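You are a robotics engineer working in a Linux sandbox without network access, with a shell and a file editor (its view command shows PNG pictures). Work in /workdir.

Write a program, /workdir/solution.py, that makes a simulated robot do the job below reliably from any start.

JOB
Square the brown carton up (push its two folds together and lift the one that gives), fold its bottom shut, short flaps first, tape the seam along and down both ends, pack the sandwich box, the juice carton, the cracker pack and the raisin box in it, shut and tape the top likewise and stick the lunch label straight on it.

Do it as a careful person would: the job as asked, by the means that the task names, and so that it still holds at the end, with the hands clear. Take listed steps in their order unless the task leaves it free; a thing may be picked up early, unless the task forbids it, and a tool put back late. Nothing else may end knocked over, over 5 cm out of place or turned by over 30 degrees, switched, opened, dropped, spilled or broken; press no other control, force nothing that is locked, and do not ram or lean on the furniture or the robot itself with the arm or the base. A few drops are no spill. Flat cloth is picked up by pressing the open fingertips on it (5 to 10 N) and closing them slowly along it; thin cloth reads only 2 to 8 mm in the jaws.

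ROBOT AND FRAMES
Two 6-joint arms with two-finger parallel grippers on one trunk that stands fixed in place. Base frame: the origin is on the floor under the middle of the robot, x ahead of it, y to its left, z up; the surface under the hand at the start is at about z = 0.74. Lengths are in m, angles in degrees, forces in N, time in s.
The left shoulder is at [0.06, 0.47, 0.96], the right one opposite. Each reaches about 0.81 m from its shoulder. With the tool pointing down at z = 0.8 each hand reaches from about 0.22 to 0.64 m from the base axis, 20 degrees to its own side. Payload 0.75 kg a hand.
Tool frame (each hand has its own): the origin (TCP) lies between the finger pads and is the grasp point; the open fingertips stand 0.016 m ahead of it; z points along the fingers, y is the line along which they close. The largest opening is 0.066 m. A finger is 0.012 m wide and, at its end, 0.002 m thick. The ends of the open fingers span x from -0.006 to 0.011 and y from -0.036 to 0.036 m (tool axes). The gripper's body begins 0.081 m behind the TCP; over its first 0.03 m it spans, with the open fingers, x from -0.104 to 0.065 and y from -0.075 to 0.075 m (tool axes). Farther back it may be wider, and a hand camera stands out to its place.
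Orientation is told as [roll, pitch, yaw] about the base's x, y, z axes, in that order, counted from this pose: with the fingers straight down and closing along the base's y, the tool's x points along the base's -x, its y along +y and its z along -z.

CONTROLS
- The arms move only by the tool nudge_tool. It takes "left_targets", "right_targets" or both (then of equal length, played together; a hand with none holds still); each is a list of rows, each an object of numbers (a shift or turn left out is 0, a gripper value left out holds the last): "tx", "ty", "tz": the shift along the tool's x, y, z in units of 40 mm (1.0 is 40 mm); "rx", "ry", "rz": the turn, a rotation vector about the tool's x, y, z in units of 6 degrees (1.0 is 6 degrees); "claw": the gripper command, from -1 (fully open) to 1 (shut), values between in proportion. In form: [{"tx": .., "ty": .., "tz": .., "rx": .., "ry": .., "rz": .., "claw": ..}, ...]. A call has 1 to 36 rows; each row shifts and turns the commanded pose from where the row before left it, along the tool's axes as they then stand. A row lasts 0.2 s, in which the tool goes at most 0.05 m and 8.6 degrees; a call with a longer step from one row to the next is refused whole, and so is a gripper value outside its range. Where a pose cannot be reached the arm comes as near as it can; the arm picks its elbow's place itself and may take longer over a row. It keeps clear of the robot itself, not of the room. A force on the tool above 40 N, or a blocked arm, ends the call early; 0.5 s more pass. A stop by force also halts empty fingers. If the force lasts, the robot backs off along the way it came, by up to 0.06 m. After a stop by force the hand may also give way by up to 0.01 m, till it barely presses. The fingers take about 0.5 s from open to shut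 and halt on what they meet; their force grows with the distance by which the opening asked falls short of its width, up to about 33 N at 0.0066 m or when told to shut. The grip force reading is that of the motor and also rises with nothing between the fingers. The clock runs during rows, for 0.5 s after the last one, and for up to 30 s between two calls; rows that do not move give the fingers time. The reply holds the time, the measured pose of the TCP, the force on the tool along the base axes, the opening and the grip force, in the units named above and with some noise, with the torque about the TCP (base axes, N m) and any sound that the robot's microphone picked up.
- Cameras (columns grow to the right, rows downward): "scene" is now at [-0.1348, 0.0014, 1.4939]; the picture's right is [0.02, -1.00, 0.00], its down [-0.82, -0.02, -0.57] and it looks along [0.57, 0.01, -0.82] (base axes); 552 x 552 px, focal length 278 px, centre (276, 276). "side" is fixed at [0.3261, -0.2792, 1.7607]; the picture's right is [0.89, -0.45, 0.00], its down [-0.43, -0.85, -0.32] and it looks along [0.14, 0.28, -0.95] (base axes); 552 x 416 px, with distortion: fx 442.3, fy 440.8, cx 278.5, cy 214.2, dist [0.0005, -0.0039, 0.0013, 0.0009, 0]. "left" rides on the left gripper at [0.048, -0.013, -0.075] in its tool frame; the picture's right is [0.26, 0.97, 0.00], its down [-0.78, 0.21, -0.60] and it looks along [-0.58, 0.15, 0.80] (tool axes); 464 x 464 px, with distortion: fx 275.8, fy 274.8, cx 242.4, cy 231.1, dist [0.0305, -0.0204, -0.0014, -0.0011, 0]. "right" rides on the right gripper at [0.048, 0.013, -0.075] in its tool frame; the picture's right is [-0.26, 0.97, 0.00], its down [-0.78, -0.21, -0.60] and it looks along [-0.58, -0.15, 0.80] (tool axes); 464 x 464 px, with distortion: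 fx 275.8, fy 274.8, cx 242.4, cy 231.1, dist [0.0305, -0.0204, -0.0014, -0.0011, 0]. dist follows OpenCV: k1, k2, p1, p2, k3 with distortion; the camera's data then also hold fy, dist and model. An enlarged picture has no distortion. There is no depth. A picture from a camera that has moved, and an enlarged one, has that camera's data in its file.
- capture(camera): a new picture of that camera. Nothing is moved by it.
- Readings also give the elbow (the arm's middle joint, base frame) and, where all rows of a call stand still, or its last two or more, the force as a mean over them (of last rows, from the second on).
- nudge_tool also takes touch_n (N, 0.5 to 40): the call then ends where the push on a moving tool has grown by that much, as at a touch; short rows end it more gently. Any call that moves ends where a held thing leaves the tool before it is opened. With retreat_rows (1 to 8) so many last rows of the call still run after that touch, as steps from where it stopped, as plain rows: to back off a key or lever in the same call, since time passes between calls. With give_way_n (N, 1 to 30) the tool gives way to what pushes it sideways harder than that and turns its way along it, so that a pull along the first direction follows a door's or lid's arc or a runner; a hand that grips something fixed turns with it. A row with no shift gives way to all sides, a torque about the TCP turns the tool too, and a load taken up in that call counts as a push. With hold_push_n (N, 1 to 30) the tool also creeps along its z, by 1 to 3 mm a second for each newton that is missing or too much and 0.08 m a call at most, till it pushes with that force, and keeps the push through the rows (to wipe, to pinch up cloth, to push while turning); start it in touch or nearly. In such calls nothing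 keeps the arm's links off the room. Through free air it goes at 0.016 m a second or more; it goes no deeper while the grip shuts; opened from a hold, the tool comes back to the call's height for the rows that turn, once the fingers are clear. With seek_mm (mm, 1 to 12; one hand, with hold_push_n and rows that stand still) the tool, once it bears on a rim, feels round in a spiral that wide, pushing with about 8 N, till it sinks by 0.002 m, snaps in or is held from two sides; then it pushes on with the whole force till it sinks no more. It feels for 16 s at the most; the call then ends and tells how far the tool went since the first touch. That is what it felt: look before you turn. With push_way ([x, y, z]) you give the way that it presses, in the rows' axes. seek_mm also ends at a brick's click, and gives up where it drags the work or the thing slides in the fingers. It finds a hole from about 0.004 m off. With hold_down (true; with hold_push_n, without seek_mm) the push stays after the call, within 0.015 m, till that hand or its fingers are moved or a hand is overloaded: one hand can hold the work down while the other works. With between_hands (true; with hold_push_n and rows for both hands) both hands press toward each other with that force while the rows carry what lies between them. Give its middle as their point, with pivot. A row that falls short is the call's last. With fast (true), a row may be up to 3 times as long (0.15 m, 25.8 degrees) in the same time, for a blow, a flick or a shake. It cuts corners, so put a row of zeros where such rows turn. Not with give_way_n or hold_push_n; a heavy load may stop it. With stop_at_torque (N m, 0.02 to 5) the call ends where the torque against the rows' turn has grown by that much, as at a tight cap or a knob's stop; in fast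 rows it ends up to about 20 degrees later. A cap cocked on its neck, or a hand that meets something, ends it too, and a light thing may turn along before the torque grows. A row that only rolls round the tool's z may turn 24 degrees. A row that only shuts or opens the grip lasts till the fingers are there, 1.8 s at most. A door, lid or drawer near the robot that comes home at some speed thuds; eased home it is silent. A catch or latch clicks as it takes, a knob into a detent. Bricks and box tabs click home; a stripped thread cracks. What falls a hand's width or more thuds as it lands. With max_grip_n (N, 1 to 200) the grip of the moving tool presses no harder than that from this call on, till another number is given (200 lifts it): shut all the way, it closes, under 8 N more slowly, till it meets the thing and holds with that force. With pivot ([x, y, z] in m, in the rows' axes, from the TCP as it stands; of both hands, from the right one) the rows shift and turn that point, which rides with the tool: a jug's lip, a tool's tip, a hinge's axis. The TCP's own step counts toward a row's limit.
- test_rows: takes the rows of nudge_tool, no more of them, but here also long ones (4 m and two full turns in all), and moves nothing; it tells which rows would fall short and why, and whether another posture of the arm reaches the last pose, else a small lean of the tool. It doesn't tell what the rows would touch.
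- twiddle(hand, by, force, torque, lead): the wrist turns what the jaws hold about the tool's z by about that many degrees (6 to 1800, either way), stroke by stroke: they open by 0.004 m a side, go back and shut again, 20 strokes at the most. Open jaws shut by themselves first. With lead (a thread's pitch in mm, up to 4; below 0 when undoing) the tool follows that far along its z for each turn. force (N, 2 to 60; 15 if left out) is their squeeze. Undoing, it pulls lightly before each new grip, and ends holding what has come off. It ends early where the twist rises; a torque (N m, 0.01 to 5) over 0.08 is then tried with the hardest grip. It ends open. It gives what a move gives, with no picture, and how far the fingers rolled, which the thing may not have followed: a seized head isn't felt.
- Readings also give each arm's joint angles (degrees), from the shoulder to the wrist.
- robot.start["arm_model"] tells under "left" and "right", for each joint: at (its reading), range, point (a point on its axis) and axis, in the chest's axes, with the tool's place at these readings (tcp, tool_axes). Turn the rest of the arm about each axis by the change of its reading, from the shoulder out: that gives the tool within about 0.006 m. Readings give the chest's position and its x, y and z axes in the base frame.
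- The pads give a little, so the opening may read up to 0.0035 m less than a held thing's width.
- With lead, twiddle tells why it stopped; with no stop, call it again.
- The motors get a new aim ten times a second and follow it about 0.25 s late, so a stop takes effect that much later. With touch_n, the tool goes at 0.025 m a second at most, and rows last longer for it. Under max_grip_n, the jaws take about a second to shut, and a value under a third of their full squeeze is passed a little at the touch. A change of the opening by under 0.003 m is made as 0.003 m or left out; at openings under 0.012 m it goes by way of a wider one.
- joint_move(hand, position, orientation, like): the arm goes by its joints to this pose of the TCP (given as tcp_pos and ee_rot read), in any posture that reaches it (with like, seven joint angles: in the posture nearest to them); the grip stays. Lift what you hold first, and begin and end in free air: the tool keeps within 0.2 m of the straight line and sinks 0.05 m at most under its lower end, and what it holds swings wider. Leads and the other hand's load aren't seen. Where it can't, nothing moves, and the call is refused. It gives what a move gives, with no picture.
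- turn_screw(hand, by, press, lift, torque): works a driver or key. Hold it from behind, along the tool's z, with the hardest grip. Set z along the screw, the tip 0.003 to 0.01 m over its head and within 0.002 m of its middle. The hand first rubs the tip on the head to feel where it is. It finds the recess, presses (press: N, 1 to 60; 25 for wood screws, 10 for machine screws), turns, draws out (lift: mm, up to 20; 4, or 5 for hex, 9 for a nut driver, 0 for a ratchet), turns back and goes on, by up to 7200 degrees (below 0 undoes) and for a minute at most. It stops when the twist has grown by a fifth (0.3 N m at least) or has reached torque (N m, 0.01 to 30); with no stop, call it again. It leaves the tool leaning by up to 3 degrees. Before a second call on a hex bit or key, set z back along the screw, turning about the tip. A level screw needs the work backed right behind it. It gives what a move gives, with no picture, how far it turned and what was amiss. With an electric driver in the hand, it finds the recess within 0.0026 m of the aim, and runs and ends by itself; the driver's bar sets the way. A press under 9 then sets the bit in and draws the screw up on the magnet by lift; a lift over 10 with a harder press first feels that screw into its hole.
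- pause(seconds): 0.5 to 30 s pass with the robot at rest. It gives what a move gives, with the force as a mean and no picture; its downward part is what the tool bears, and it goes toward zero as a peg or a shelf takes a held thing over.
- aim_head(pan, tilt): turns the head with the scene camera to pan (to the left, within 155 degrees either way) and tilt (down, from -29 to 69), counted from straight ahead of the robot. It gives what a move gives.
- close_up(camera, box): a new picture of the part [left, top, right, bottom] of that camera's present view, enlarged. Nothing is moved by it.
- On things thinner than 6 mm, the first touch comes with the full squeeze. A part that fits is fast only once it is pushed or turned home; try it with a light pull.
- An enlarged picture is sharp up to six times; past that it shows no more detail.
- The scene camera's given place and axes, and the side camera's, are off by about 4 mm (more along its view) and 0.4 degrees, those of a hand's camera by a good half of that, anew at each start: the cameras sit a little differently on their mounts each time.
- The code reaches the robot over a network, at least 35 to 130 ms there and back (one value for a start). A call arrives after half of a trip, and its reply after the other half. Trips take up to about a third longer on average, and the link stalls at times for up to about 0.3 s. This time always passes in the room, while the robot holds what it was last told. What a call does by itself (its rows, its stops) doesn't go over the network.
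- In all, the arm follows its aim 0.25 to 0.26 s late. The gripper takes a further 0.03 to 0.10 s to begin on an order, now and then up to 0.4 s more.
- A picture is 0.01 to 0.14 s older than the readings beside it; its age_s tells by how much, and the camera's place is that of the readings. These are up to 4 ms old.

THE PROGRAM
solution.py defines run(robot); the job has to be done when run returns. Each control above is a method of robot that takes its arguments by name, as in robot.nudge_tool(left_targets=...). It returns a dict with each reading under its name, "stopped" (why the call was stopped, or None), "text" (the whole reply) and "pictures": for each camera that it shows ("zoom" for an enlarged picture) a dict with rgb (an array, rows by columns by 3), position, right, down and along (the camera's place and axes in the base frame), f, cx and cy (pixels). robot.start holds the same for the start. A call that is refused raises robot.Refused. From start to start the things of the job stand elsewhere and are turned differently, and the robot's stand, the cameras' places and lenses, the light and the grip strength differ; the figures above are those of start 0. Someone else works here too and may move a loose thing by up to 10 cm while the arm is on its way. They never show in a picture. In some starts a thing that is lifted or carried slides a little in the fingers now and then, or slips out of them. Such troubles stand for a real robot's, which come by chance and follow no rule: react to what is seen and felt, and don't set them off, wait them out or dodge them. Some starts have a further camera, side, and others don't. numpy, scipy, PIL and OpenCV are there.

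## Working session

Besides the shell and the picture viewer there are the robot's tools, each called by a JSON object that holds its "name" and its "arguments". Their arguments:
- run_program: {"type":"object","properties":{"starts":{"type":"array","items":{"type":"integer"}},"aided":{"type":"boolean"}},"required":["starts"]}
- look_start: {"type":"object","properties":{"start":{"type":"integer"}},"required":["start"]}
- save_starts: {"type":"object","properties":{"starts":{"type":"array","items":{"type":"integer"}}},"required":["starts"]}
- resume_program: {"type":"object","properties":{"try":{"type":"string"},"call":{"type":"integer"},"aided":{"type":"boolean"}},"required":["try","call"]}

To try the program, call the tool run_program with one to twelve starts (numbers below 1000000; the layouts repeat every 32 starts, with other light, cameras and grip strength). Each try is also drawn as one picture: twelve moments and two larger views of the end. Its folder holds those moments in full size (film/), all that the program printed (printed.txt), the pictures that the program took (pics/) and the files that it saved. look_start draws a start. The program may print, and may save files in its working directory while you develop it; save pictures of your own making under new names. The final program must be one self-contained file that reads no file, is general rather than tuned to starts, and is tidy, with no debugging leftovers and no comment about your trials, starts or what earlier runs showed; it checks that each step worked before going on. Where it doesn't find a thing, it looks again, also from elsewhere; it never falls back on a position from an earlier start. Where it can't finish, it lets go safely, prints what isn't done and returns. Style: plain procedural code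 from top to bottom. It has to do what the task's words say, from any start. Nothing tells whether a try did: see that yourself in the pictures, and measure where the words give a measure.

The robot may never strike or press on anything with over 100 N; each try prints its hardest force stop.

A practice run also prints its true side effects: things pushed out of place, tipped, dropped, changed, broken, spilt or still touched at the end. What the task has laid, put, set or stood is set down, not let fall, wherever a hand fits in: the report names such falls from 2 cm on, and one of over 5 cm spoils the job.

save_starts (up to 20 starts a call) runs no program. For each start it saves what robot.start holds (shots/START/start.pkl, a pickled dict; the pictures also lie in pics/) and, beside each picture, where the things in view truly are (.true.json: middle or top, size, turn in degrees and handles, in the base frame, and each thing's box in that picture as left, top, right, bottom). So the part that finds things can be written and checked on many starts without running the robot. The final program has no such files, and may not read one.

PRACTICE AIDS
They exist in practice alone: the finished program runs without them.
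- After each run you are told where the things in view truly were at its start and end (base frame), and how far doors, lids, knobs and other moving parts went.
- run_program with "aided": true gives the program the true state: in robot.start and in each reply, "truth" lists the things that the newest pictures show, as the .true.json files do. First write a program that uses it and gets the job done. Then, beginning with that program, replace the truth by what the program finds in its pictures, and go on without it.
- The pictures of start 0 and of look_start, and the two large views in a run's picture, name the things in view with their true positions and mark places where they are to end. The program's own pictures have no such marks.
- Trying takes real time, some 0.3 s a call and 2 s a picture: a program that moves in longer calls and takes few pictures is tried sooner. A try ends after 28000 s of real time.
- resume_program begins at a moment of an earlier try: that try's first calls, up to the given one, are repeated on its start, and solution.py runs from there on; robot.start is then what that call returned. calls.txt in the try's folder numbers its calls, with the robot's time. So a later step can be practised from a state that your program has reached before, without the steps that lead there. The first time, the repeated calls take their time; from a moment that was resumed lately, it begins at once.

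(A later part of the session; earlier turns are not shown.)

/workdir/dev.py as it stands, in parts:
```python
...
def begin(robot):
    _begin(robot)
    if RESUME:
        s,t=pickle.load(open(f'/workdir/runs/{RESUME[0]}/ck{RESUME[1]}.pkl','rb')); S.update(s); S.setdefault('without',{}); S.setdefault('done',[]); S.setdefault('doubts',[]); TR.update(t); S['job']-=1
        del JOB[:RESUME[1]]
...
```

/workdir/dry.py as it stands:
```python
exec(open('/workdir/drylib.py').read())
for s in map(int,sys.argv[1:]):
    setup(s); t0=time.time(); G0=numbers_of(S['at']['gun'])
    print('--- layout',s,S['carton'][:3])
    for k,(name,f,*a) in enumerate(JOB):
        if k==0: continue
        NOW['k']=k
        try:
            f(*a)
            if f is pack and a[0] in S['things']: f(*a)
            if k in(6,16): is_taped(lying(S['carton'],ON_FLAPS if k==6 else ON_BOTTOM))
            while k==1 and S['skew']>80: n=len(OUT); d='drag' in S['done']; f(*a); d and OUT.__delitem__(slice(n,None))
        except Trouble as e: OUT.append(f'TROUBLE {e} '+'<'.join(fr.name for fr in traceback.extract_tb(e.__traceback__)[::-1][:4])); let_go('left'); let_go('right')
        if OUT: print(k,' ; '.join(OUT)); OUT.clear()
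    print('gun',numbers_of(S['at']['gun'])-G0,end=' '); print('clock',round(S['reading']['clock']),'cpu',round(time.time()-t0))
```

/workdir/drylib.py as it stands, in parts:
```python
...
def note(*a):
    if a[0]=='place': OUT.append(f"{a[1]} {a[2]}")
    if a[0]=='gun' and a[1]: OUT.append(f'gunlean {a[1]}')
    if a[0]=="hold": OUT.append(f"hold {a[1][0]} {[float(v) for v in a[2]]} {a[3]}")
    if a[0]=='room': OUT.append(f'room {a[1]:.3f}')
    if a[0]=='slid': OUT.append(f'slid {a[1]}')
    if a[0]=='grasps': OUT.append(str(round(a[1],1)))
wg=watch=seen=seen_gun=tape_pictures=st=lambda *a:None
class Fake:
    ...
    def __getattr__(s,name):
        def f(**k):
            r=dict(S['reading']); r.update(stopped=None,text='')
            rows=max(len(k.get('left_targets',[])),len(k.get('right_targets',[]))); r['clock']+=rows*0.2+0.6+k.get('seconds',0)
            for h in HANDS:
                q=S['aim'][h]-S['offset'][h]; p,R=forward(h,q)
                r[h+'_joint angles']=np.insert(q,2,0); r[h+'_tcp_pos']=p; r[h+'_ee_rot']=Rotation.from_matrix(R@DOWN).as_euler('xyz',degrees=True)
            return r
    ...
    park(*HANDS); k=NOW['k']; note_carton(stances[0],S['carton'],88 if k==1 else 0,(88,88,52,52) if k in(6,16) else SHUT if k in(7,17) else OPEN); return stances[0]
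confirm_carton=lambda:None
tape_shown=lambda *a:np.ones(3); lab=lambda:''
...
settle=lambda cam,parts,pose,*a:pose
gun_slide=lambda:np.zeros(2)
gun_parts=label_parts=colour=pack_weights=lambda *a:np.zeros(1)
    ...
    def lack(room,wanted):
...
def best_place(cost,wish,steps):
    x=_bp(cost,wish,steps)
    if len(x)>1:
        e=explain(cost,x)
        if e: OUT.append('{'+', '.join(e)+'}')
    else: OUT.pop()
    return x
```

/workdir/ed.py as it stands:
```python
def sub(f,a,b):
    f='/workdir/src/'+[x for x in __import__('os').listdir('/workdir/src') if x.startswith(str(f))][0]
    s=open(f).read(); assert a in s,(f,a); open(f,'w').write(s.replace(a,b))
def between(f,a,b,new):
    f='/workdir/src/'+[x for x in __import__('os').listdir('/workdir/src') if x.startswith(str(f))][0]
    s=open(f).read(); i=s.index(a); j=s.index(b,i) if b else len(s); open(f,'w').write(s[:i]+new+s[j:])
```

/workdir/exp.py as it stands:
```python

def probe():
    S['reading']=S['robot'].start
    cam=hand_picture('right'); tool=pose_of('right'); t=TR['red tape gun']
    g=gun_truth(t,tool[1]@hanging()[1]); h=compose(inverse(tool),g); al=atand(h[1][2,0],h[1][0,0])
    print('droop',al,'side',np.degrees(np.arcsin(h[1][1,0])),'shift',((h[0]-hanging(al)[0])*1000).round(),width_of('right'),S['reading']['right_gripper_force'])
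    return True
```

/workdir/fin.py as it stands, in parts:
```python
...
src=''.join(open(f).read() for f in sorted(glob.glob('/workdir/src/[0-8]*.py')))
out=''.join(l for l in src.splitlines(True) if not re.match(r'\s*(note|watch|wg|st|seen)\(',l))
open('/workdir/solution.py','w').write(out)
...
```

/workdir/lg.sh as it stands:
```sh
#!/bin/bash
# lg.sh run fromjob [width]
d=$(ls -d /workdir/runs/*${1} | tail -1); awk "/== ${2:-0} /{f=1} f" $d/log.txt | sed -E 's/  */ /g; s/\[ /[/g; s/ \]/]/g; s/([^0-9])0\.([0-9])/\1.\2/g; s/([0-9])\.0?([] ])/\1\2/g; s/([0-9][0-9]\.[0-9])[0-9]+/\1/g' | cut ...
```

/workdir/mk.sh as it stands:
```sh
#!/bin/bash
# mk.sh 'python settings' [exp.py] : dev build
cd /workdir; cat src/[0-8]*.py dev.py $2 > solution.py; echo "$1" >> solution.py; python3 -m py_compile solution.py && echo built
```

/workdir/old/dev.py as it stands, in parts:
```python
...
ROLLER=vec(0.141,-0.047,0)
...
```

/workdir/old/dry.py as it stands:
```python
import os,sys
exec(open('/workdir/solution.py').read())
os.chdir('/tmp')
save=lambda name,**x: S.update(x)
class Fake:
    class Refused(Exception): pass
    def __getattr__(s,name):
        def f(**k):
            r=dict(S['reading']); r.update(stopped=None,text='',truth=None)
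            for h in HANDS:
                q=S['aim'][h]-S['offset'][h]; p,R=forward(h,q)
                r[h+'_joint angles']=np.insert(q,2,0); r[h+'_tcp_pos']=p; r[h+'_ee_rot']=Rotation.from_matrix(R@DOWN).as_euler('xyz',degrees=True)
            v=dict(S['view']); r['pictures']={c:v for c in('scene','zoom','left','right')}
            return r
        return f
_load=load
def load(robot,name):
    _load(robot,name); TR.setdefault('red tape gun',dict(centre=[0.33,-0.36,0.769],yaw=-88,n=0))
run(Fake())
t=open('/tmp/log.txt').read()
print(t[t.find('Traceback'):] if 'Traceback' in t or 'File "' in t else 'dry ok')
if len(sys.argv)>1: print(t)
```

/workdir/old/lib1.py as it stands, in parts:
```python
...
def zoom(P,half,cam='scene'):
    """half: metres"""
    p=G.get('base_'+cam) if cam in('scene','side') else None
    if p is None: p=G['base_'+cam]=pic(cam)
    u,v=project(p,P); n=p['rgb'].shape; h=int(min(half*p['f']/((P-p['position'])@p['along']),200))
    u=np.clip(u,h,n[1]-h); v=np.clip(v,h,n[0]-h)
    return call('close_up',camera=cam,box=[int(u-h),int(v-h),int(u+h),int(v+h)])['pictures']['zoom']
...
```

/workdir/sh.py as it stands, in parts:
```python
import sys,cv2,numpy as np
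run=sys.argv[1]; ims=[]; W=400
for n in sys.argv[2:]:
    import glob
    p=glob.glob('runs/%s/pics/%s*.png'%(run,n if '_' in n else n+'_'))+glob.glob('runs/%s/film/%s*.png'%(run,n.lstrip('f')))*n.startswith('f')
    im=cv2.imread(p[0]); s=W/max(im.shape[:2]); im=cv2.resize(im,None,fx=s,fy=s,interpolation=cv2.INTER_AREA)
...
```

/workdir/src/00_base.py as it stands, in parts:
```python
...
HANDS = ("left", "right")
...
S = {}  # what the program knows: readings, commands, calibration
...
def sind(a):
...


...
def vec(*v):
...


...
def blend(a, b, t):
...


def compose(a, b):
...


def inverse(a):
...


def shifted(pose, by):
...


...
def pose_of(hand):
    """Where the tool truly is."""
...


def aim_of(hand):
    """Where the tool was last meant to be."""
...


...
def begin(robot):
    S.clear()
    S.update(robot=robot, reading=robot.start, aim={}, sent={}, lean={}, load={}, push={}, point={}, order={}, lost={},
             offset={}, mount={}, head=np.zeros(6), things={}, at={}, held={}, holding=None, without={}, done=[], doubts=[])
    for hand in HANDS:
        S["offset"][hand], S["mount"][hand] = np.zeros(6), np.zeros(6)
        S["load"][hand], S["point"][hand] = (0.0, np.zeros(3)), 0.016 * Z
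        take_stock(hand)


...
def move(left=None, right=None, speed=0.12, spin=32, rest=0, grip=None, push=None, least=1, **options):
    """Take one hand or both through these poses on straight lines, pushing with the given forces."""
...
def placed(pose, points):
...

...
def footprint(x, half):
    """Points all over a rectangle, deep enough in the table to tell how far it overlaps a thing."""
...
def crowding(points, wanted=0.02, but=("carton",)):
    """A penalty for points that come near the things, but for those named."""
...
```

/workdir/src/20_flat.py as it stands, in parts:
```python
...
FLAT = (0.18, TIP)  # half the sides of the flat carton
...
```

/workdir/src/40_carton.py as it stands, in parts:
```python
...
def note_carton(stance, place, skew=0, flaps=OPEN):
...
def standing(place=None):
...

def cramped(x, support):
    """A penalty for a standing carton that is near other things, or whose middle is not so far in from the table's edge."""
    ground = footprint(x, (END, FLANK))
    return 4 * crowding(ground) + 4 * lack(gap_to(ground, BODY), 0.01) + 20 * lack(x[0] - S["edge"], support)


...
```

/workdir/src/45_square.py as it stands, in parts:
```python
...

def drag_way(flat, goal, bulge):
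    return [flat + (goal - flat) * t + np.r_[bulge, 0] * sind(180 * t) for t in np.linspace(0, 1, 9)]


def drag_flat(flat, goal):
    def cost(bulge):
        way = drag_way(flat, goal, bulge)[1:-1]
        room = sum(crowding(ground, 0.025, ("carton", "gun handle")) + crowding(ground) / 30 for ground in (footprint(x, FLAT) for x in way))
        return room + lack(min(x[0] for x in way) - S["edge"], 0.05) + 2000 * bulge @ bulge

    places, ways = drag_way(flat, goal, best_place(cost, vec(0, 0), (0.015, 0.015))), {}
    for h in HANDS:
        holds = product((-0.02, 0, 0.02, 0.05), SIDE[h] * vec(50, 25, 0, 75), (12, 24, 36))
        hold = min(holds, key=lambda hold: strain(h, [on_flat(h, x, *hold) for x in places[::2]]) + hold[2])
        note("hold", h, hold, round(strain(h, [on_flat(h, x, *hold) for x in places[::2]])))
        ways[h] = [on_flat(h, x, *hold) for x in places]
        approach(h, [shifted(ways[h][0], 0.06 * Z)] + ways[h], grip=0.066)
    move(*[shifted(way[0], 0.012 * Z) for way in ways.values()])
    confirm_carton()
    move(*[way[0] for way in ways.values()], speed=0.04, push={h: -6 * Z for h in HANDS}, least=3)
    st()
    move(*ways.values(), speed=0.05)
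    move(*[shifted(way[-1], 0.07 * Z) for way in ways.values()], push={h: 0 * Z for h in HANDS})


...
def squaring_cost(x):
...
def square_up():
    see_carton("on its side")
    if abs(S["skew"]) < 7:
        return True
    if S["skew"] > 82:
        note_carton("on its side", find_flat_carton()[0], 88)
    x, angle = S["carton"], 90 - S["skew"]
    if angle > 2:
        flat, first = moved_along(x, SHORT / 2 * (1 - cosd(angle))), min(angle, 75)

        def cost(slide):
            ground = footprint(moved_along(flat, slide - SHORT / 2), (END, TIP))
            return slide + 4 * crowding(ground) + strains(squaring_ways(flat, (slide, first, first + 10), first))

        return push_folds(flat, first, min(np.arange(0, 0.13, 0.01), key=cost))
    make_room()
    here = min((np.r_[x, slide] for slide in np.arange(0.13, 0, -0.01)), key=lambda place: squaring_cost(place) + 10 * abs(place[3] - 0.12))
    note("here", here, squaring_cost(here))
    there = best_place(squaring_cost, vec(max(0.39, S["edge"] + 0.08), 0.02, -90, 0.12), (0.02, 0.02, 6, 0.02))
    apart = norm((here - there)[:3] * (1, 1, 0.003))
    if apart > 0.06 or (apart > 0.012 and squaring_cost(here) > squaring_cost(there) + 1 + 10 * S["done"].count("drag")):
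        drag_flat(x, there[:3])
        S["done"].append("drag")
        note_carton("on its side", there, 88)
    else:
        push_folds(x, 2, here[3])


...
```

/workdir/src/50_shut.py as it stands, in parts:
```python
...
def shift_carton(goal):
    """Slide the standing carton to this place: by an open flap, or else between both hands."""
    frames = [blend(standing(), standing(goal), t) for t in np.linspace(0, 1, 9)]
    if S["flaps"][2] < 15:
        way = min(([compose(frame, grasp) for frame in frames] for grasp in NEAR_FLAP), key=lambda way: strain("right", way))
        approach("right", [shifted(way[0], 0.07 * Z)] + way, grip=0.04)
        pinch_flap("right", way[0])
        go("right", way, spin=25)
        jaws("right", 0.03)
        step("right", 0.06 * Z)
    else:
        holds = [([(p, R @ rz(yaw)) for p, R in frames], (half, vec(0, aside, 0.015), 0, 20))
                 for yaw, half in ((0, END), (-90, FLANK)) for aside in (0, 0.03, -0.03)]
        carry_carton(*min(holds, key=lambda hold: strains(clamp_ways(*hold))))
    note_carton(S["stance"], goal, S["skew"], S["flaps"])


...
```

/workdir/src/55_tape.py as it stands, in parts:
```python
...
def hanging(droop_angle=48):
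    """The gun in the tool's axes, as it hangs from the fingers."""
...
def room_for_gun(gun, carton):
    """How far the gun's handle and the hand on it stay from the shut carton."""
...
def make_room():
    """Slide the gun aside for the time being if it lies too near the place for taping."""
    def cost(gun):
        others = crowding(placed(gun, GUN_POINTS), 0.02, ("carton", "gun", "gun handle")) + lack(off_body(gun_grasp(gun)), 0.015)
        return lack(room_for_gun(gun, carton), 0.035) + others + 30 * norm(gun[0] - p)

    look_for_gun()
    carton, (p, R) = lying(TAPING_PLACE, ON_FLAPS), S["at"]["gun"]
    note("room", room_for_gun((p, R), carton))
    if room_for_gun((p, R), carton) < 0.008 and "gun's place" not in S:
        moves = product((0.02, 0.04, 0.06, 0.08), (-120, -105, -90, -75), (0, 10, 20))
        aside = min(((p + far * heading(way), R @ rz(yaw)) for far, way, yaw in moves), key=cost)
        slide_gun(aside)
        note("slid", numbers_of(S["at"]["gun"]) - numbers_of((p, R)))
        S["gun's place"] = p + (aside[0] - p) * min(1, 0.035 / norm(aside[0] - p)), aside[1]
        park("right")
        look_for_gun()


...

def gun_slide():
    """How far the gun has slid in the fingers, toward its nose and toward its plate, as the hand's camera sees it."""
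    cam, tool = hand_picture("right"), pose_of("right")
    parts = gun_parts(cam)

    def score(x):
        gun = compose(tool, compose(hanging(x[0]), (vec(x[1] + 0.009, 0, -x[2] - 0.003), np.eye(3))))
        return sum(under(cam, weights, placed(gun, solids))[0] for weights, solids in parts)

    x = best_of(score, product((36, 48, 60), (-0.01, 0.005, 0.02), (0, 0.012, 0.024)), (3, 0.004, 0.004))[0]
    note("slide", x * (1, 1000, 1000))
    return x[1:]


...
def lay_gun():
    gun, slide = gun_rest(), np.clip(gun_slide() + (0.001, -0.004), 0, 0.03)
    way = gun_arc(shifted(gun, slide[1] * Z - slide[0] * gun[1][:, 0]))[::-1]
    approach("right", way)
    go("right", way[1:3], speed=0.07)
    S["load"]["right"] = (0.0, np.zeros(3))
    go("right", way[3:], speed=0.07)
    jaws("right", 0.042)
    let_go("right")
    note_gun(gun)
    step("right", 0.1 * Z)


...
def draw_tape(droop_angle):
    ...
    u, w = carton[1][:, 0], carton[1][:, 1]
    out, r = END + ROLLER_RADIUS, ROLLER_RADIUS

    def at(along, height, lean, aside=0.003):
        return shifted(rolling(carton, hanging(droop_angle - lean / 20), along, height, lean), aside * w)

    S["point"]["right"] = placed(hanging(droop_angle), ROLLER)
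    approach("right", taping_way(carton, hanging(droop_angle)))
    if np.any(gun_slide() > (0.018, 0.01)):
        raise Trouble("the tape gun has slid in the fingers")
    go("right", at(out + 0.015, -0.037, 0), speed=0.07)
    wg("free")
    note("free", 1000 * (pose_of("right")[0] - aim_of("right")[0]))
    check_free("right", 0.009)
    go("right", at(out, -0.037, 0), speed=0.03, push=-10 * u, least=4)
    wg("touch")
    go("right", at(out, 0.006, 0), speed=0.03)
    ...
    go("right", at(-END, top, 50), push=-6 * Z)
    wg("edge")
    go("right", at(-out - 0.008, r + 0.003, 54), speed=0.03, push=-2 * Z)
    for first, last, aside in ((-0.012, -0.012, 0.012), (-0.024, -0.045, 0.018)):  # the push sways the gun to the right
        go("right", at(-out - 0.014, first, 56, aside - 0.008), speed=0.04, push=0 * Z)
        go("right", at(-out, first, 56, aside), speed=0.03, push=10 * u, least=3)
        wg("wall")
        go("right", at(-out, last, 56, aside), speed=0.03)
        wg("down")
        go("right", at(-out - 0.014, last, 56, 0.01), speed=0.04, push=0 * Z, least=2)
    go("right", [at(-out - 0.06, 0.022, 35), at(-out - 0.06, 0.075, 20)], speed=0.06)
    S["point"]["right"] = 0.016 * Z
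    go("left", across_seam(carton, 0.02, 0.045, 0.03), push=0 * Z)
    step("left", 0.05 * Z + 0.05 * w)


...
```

```bash
cd /workdir && ./lg.sh 100_start100 1 160 | awk '/== 5/{exit} {print}' | grep -v "hold\|room"; ls runs/100_start100/pics | grep png | awk -F_ '$1>70 && $1<150' | tr '\n' ' '
```

```text
[56] == 1 square_up t=100 cpu=6
[57] seen on its side [.457 .012] [-88 88 0 0 0 0] .010 | m[.457 .013 .746] y-88 t0 
[60] here [.457 .012 -88.3 .13] 1051.8
[60] place [.405 .045 -97.5 .14] 1.700
[60] place [0 .037] 4.170
[64] confirm [0 0 0] 0
[65] l p[.43 .147 .768] d[-1.2 2.3 2] a.2 F[-3.4 3.4 17.8] w.0659 q[40 37 95 5 37 -8]
[65] r p[.435 -.082 .769] d[-2.4 -1.5 .5] a.2 F[-3.1 -1.9 12.3] w.066 q[46 44 80 2 44 -3]
[70] seen on its side [.411 .046] [-97 88 0 0 0 0] .000 | m[.411 .046 .746] y-96 t0 
[73] here [.412 .046 -96.7 .13] 4.845
[73] place [.405 .045 -97.5 .14] 1.700
[77] confirm [-1 0 0] 127
[81] table 2.300 [-8.8 5.9 14.8]
[85] table 1.100 [-4.3 -5.9 13.5]
[87] l p[.432 .232 .76] d[.6 1.1 .7] a.4 F[-5.7 4.3 3.3] w.0 q[25 31 112 40 27 -10]
[87] r p[.395 -.111 .777] d[1.6 -2.2 .2] a.1 F[-5.5 -6.1 1.8] w.066 q[44 32 106 25 19 34]
[102] seen on its side [.398 -.016] [-96 -2 0 0 0 0] .010 | m[.397 -.015 .819] y-96 t0 rw=92
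[102] == 2 stand_bottom_up t=193 cpu=12
[103] seen on its side [.398 -.016] [-96 -2 0 0 0 0] .010 4023 | m[.397 -.015 .819] y-96 t0 rw=92
[103] place [.31 -.01 -90] .230
[111] confirm [0 0 0] 0
[124] seen bottom up [.31 -.01] [-90 0 1 1 -2 2] .020 7988 | m[.308 -.009 .866] y-91 t90 lw=91 rw=91
[124] == 3 fold_short_flaps bottom up t=245 cpu=17
[125] seen bottom up [.31 -.01] [-90 0 1 2 -2 2] .020 | m[.308 -.009 .866] y-91 t90 lw=91 rw=91
[128] confirm [0 0 0] 0
[135] seen bottom up [.31 -.01] [-90 0 82 82 0 0] .010 | m[.309 -.009 .866] y-90 t90 lbf=79 lw=91 rbf=81 rw=91
[135] == 4 turn_for_taping bottom up t=278 cpu=19
[136] seen bottom up [.31 -.01] [-90 0 82 82 0 0] .010 | m[.309 -.009 .866] y-90 t90 lbf=79 lw=91 rbf=81 rw=91
[136] here 196068.8
[136] place [.35 -.05 -26.5] 6.640
[139] confirm [0 0 -0] 67
[141] flap .002
[146] seen bottom up [.352 -.052] [-26 0 77 82 0 1] .000 | m[.351 -.051 .866] y-26 t90 lbf=79 rbf=81
[146] here 7.245
[146] place [.35 -.05 -26.5] 6.640
071_zoom.png 072_zoom.png 073_zoom.png 074_zoom.png 075_zoom.png 080_zoom.png 088_zoom.png 089_zoom.png 090_zoom.png 091_zoom.png 096_zoom.png 126_zoom.png 127_zoom.png 137_zoom.png 
```

```bash
cd /workdir && ls runs/100_start100/film; python3 sh.py 100_start100 072 080 088 089 090 096 126 137
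```

```text
00_0s.png
01_38s.png
02_78s.png
03_115s.png
04_165s.png
05_256s.png
06_317s.png
07_439s.png
08_612s.png
09_756s.png
10_885s.png
11_1013s.png
```

View /workdir/v/a.png

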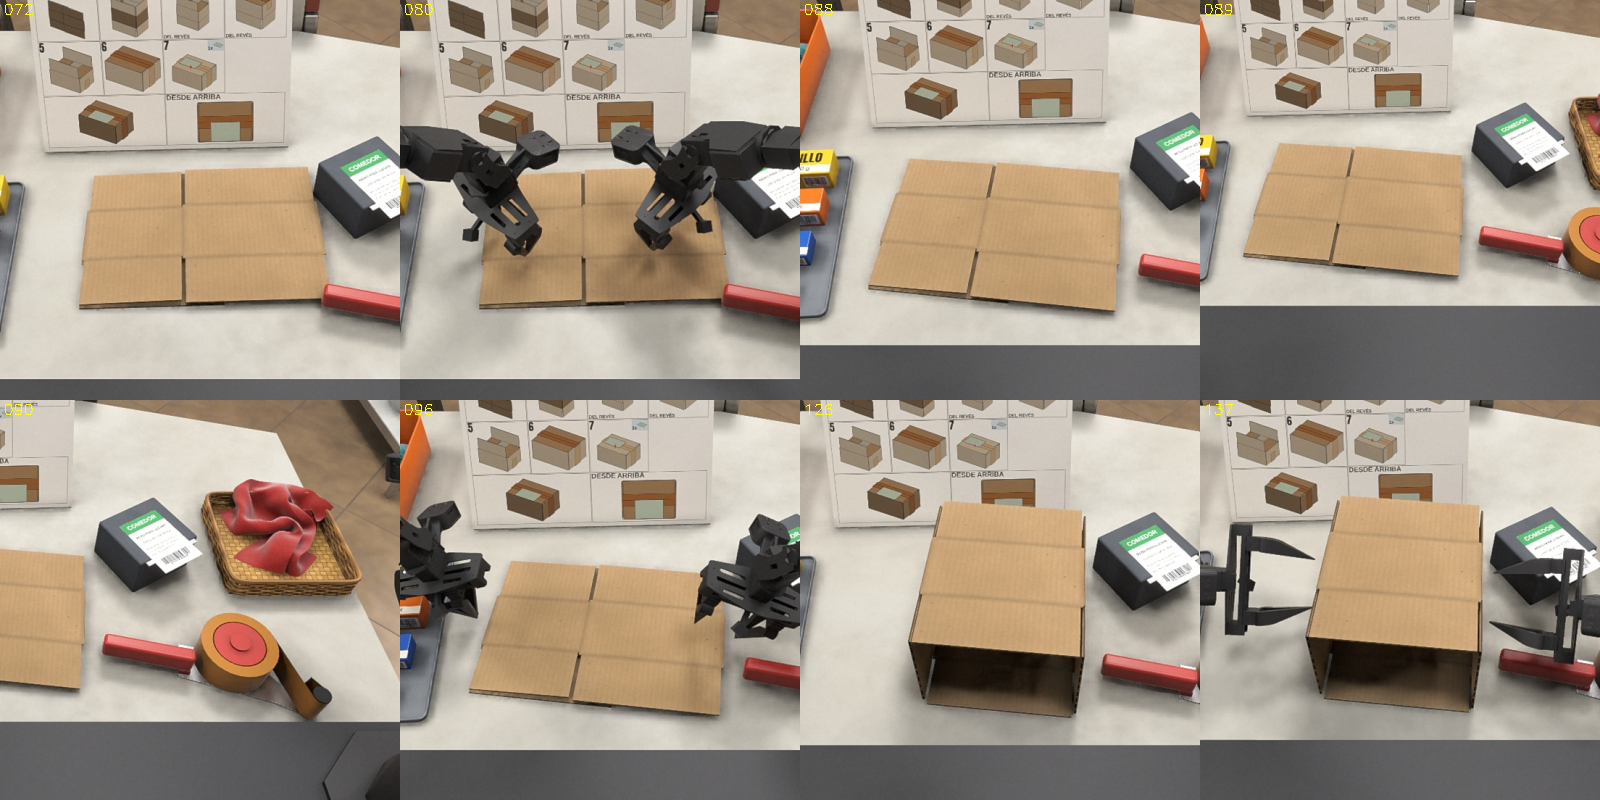

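```bash
cd /workdir && python3 vs.py 100 | cut -c1-150; python3 - <<'EOF'
import cv2,glob,numpy as np
ims=[]
for s in (100,108,99,111):
    p=sorted(glob.glob(f'/workdir/runs/100_start{s}/pics/*zoom.png'),key=lambda n:int(n.split('/')[-1].split('_')[0]))[-1]
    im=cv2.imread(p); ims.append(cv2.resize(im,(450,450),interpolation=cv2.INTER_AREA))
cv2.imwrite('/workdir/v/a.png',np.hstack(ims))
EOF
```

```text
runs/100_start100 ['279_zoom.png', '281_right.png', '522_zoom.png', '524_right.png', '584_zoom.png']
runs/100_start108 ['291_zoom.png', '293_right.png', '546_zoom.png', '548_right.png', '604_zoom.png']
runs/100_start111 ['310_zoom.png', '312_right.png', '573_zoom.png', '575_right.png', '634_zoom.png']
runs/100_start87 ['291_zoom.png', '293_right.png', '546_zoom.png', '548_right.png', '604_zoom.png']
runs/100_start97 ['202_zoom.png']
runs/100_start99 ['293_zoom.png', '295_right.png', '544_zoom.png', '546_right.png', '602_zoom.png']
```

View /workdir/v/a.png

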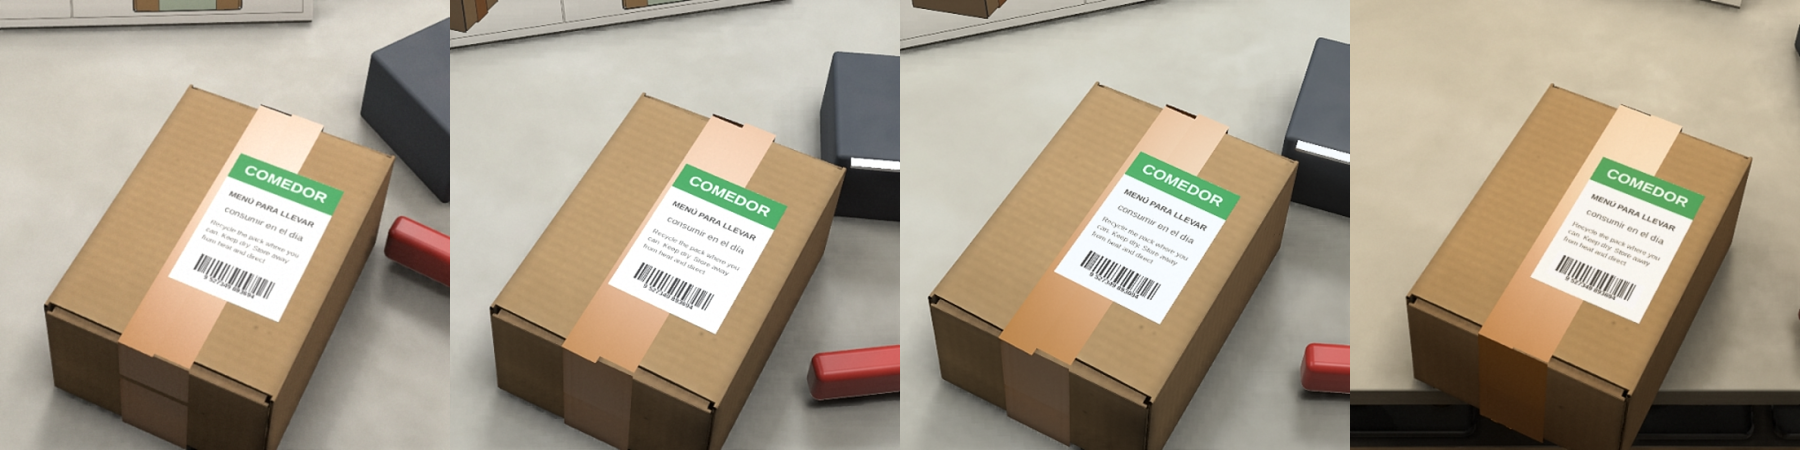

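```bash
cd /workdir && cat > _e.py <<'EOF'
from ed import *
between('45','def drag_way(flat, goal, bulge):','    for h in HANDS:\n        holds','''def drag_flat(flat, goal):
    def cost(x):
        ground = footprint(x, FLAT)
        return crowding(ground, 0.025, ("carton", "gun handle")) + crowding(ground) / 30 + lack(x[0] - S["edge"], 0.05) / 3

    places, ways = bowed_way(flat, goal, cost), {}
''')
sub('45','''    move(*ways.values(), speed=0.05)
''','''    ends = {h: pose_of(h)[0] + way[-1][0] - way[0][0] for h, way in ways.items()}
    move(*ways.values(), speed=0.05)
    for _ in range(2):  # the arms trail behind under the friction
        move(*[shifted(aim_of(h), np.clip(ends[h] - pose_of(h)[0], -0.01, 0.01) * (1, 1, 0)) for h in HANDS], speed=0.03)
        note("lag", *[(1000 * (ends[h] - pose_of(h)[0]))[:2].round() for h in HANDS])
''')
sub('45','''    if apart > 0.06 or (apart > 0.012 and squaring_cost(here) > squaring_cost(there) + 1 + 10 * S["done"].count("drag")):
        drag_flat(x, there[:3])
        S["done"].append("drag")
        note_carton("on its side", there, 88)
    else:
''','''    if apart > 0.06 or (apart > 0.005 and squaring_cost(here) > squaring_cost(there) + 2 + 8 * S["drags"]):
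        drag_flat(x, there[:3])
        S["drags"] += 1
        note_carton("on its side", there, 88)
    else:
        S["drags"] = 0
''')
sub('00','without={}, done=[], doubts=[])','without={}, drags=0, done=[], doubts=[])')
sub('40','''def cramped(x, support):''','''def bowed_way(start, goal, cost):
    """Places from the start to the goal, on a way that bows out to where they cost least."""
    def way(bulge):
        return [start + (goal - start) * t + np.r_[bulge, 0] * sind(180 * t) for t in np.linspace(0, 1, 9)]

    return way(best_place(lambda bulge: sum(cost(x) for x in way(bulge)[1:-1]) + 2000 * bulge @ bulge, vec(0, 0), (0.015, 0.015)))


def cramped(x, support):''')
sub('50','''    frames = [blend(standing(), standing(goal), t) for t in np.linspace(0, 1, 9)]
''','''    frames = [standing(x) for x in bowed_way(S["carton"], goal, lambda x: cramped(x, 0.05) / 4)]
''')
sub('55','room_for_gun((p, R), carton) < 0.008','room_for_gun((p, R), carton) < 0.015')
sub('55','''def gun_slide():
    """How far the gun has slid in the fingers, toward its nose and toward its plate, as the hand's camera sees it."""''','''def gun_slide():
    """As the hand's camera sees it: how far the gun droops, and how far it has slid toward its nose and toward its plate."""''')
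sub('55','''    return x[1:]
''','''    return x
''')
sub('55','np.clip(gun_slide() + (0.001, -0.004), 0, 0.03)','np.clip(gun_slide()[1:] + (0.001, -0.004), 0, 0.03)')
sub('55','''    if np.any(gun_slide() > (0.018, 0.01)):''','''    before = gun_slide()
    sway(carton, before)
    if np.any(before[1:] > (0.018, 0.01)):''')
sub('55','''        wg("down")
''','''        wg("down")
        sway(carton, gun_slide())
''')
EOF
python3 _e.py; cat >> dev.py <<'EOF'
def sway(carton,x):
    gun=compose(pose_of('right'),compose(hanging(x[0]),(vec(x[1]+0.009,0,-x[2]-0.003),np.eye(3)))); g2=compose(pose_of('right'),hanging(x[0]))
    note('sway',(placed(compose(inverse(carton),gun),ROLLER)*1000).round(),(placed(compose(inverse(carton),g2),ROLLER)*1000).round()[1])
EOF
sed -i "s/S.setdefault('doubts',\[\]);/S.setdefault('doubts',[]); S.setdefault('drags',0);/" dev.py; sed -i "s/^gun_slide=lambda:np.zeros(2)/gun_slide=lambda:vec(48,0,0); sway=lambda *a:None/" drylib.py; sed -i "s/d='drag' in S\['done'\]/d=S['drags']>0/" dry.py; sed -i 's/(note|watch|wg|st|seen)/(note|watch|wg|st|seen|sway)/' fin.py
(python3 dry.py 1 4 10 2 23 2>&1 | cut -c1-330 > _a.txt & python3 dry.py 3 11 6 12 5 2>&1 | cut -c1-330 > _b.txt; wait; cat _a.txt _b.txt | grep  '^\(-\|14\|1 \|gun\|4\)\|TROUBLE\|Error' | sed -E 's/  */ /g; s/; hold.*//')
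```

```text
--- layout 1 [ 0.419 0.016 -73. ]
1 room 0.034 ; [ 0.345 0.04 -90. 0.14 ] 1.92 ; [-0.004 0.019] 1.13 ; { gun handle 7} 
4 [ 0.335 -0.05 -25. ] 5.15 ; {r stretch 32} ; [0.004 0.007] 0.17
KeyError: 'cx'
--- layout 3 [ 0.398 0.064 -83. ]
1 room 0.021 ; [ 0.375 0.07 -99. 0.14 ] 5.47 ; { tray 15} ; [-0.007 0. ] 2.26 
4 [ 0.325 -0.05 -28. ] 32.0 ; { feeder 6, 2, r stretch 15} ; [0.004 0.007] 0.78
KeyError: 'cx'
```

```bash
cd /workdir && sed -i "s/^confirm_carton=lambda:None/confirm_carton=lambda:None; fit_carton=lambda cam,stance,start,free=True:start; tr=lambda:''/" drylib.py; (python3 dry.py 1 4 10 2 23 2>&1 | cut -c1-330 > _a.txt & python3 dry.py 3 11 6 12 5 2>&1 | cut -c1-330 > _b.txt; wait; cat _a.txt _b.txt | grep  '^\(-\|14\|1 \|4\)\|TROUBLE\|Error' | sed -E 's/  */ /g; s/; hold.*//')
```

```text
--- layout 1 [ 0.419 0.016 -73. ]
1 room 0.034 ; [ 0.345 0.04 -90. 0.14 ] 1.92 ; [-0.004 0.019] 1.13 ; { gun handle 7} 
4 [ 0.335 -0.05 -25. ] 5.15 ; {r stretch 32} ; [0.004 0.007] 0.17
14 [ 0.35 -0.04 -26.5 ] 0.39 ; [0. 0.] 0.0
--- layout 4 [ 0.457 0.013 -88. ]
1 room 0.005 ; slid [-0.005 -0.019 20. ] ; [ 0.39 0.04 -96. 0.13] 0.48 ; [-0.011 0.03 ] 3.68 ; { feeder 13} 
4 [ 0.345 -0.085 -28. ] 0.6 ; [0. 0.] 0.0
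14 [ 0.35 -0.05 -28. ] 0.33 ; [0. 0.] 0.0
--- layout 10 [ 0.52 -0.127 -73. ]
1 room 0.124 ; [ 0.47 -0.09 -90. 0.12] 0.37 ; [0.007 0.015] 3.61 ; { gun handle 4, gun handle 3} 
4 [ 0.395 -0.085 -28. ] 58.01 ; {l stretch 15, r stretch 12} ; [0. 0.] 0.0
14 [ 0.405 -0.055 -28. ] 8.51 ; {l stretch 30, r stretch 29} ; [-0.004 -0.011] 0.59
--- layout 2 [ 0.301 -0.058 -100. ]
1 room 0.152 ; [ 0.325 -0.06 -91.5 0.07 ] 4.8 ; { feeder 17} ; [0. 0.022] 1.93 
4 [ 0.335 -0.09 -28. ] 0.99 ; [0. 0.] 0.0
14 [ 0.345 -0.075 -32.5 ] 1.32 ; [0. 0.] 0.0
--- layout 23 [ 0.501 0.11 -80. ]
1 room -0.055 ; slid [-0.04 -0.069 20. ] ; [ 0.39 0.04 -93. 0.13] 0.04 ; [ 0. -0.011] 0.67 
4 [ 0.35 -0.08 -28. ] 1.27 ; [0. 0.] 0.0
14 [ 0.375 -0.05 -28. ] 0.0 ; [0. 0.] 0.0
--- layout 3 [ 0.398 0.064 -83. ]
1 room 0.021 ; [ 0.375 0.07 -99. 0.14 ] 5.47 ; { tray 15} ; [-0.007 0. ] 2.26 
4 [ 0.325 -0.05 -28. ] 32.0 ; { feeder 6, 2, r stretch 15} ; [0.004 0.007] 0.78
14 [ 0.335 -0.035 -31. ] 31.53 ; { feeder 7, r stretch 17, 3, r stretch 36} ; [-0.004 0. ] 0.06
--- layout 11 [ 0.293 -0.047 -114. ]
1 room 0.144 ; [ 0.32 -0.065 -93. 0.14 ] 15.06 ; { feeder 10, l tray 4} ; [-0.011 0.004] 2.2 
4 [ 0.335 -0.09 -28. ] 0.99 ; [0. 0.] 0.0
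14 [ 0.345 -0.075 -32.5 ] 1.32 ; [0. 0.] 0.0
--- layout 6 [ 0.442 -0.128 -111. ]
1 room 0.141 ; [ 0.395 -0.105 -75. 0.05 ] 6.9 ; { tray 15, l ease -0} ; [-0.06 -0.004] 9.98 
4 [ 0.351 -0.085 -28. ] 0.93 ; [0. 0.] 0.0
14 [ 0.366 -0.05 -28. ] 0.0 ; [0. 0.] 0.0
--- layout 12 [ 0.433 0.017 -92. ]
1 room -0.009 ; slid [ 0. -0.04 10. ] ; [ 0.355 0.04 -94.5 0.12 ] 0.35 ; [0. 0.] 0.07 
4 [ 0.335 -0.05 -25. ] 5.81 ; {r stretch 32} ; [0. 0.004] 0.03
14 [ 0.335 -0.07 -34. ] 10.84 ; {r stretch 32, 6} ; [0. 0.007] 0.11
--- layout 5 [ 0.299 -0.122 -115. ]
1 room 0.162 ; [ 0.38 -0.1 -96. 0.12] 5.63 ; { feeder 16} ; [-0.022 0.037] 5.37 ; { gun handle 5} 
4 [ 0.335 -0.09 -28. ] 0.99 ; [0. 0.] 0.0
14 [ 0.345 -0.075 -32.5 ] 1.32 ; [0. 0.] 0.0
```

```bash
cd /workdir && cp -r src old/src_ctx10a && ./mk.sh "WATCH=('end','down','laid')"
```

```text
built
```

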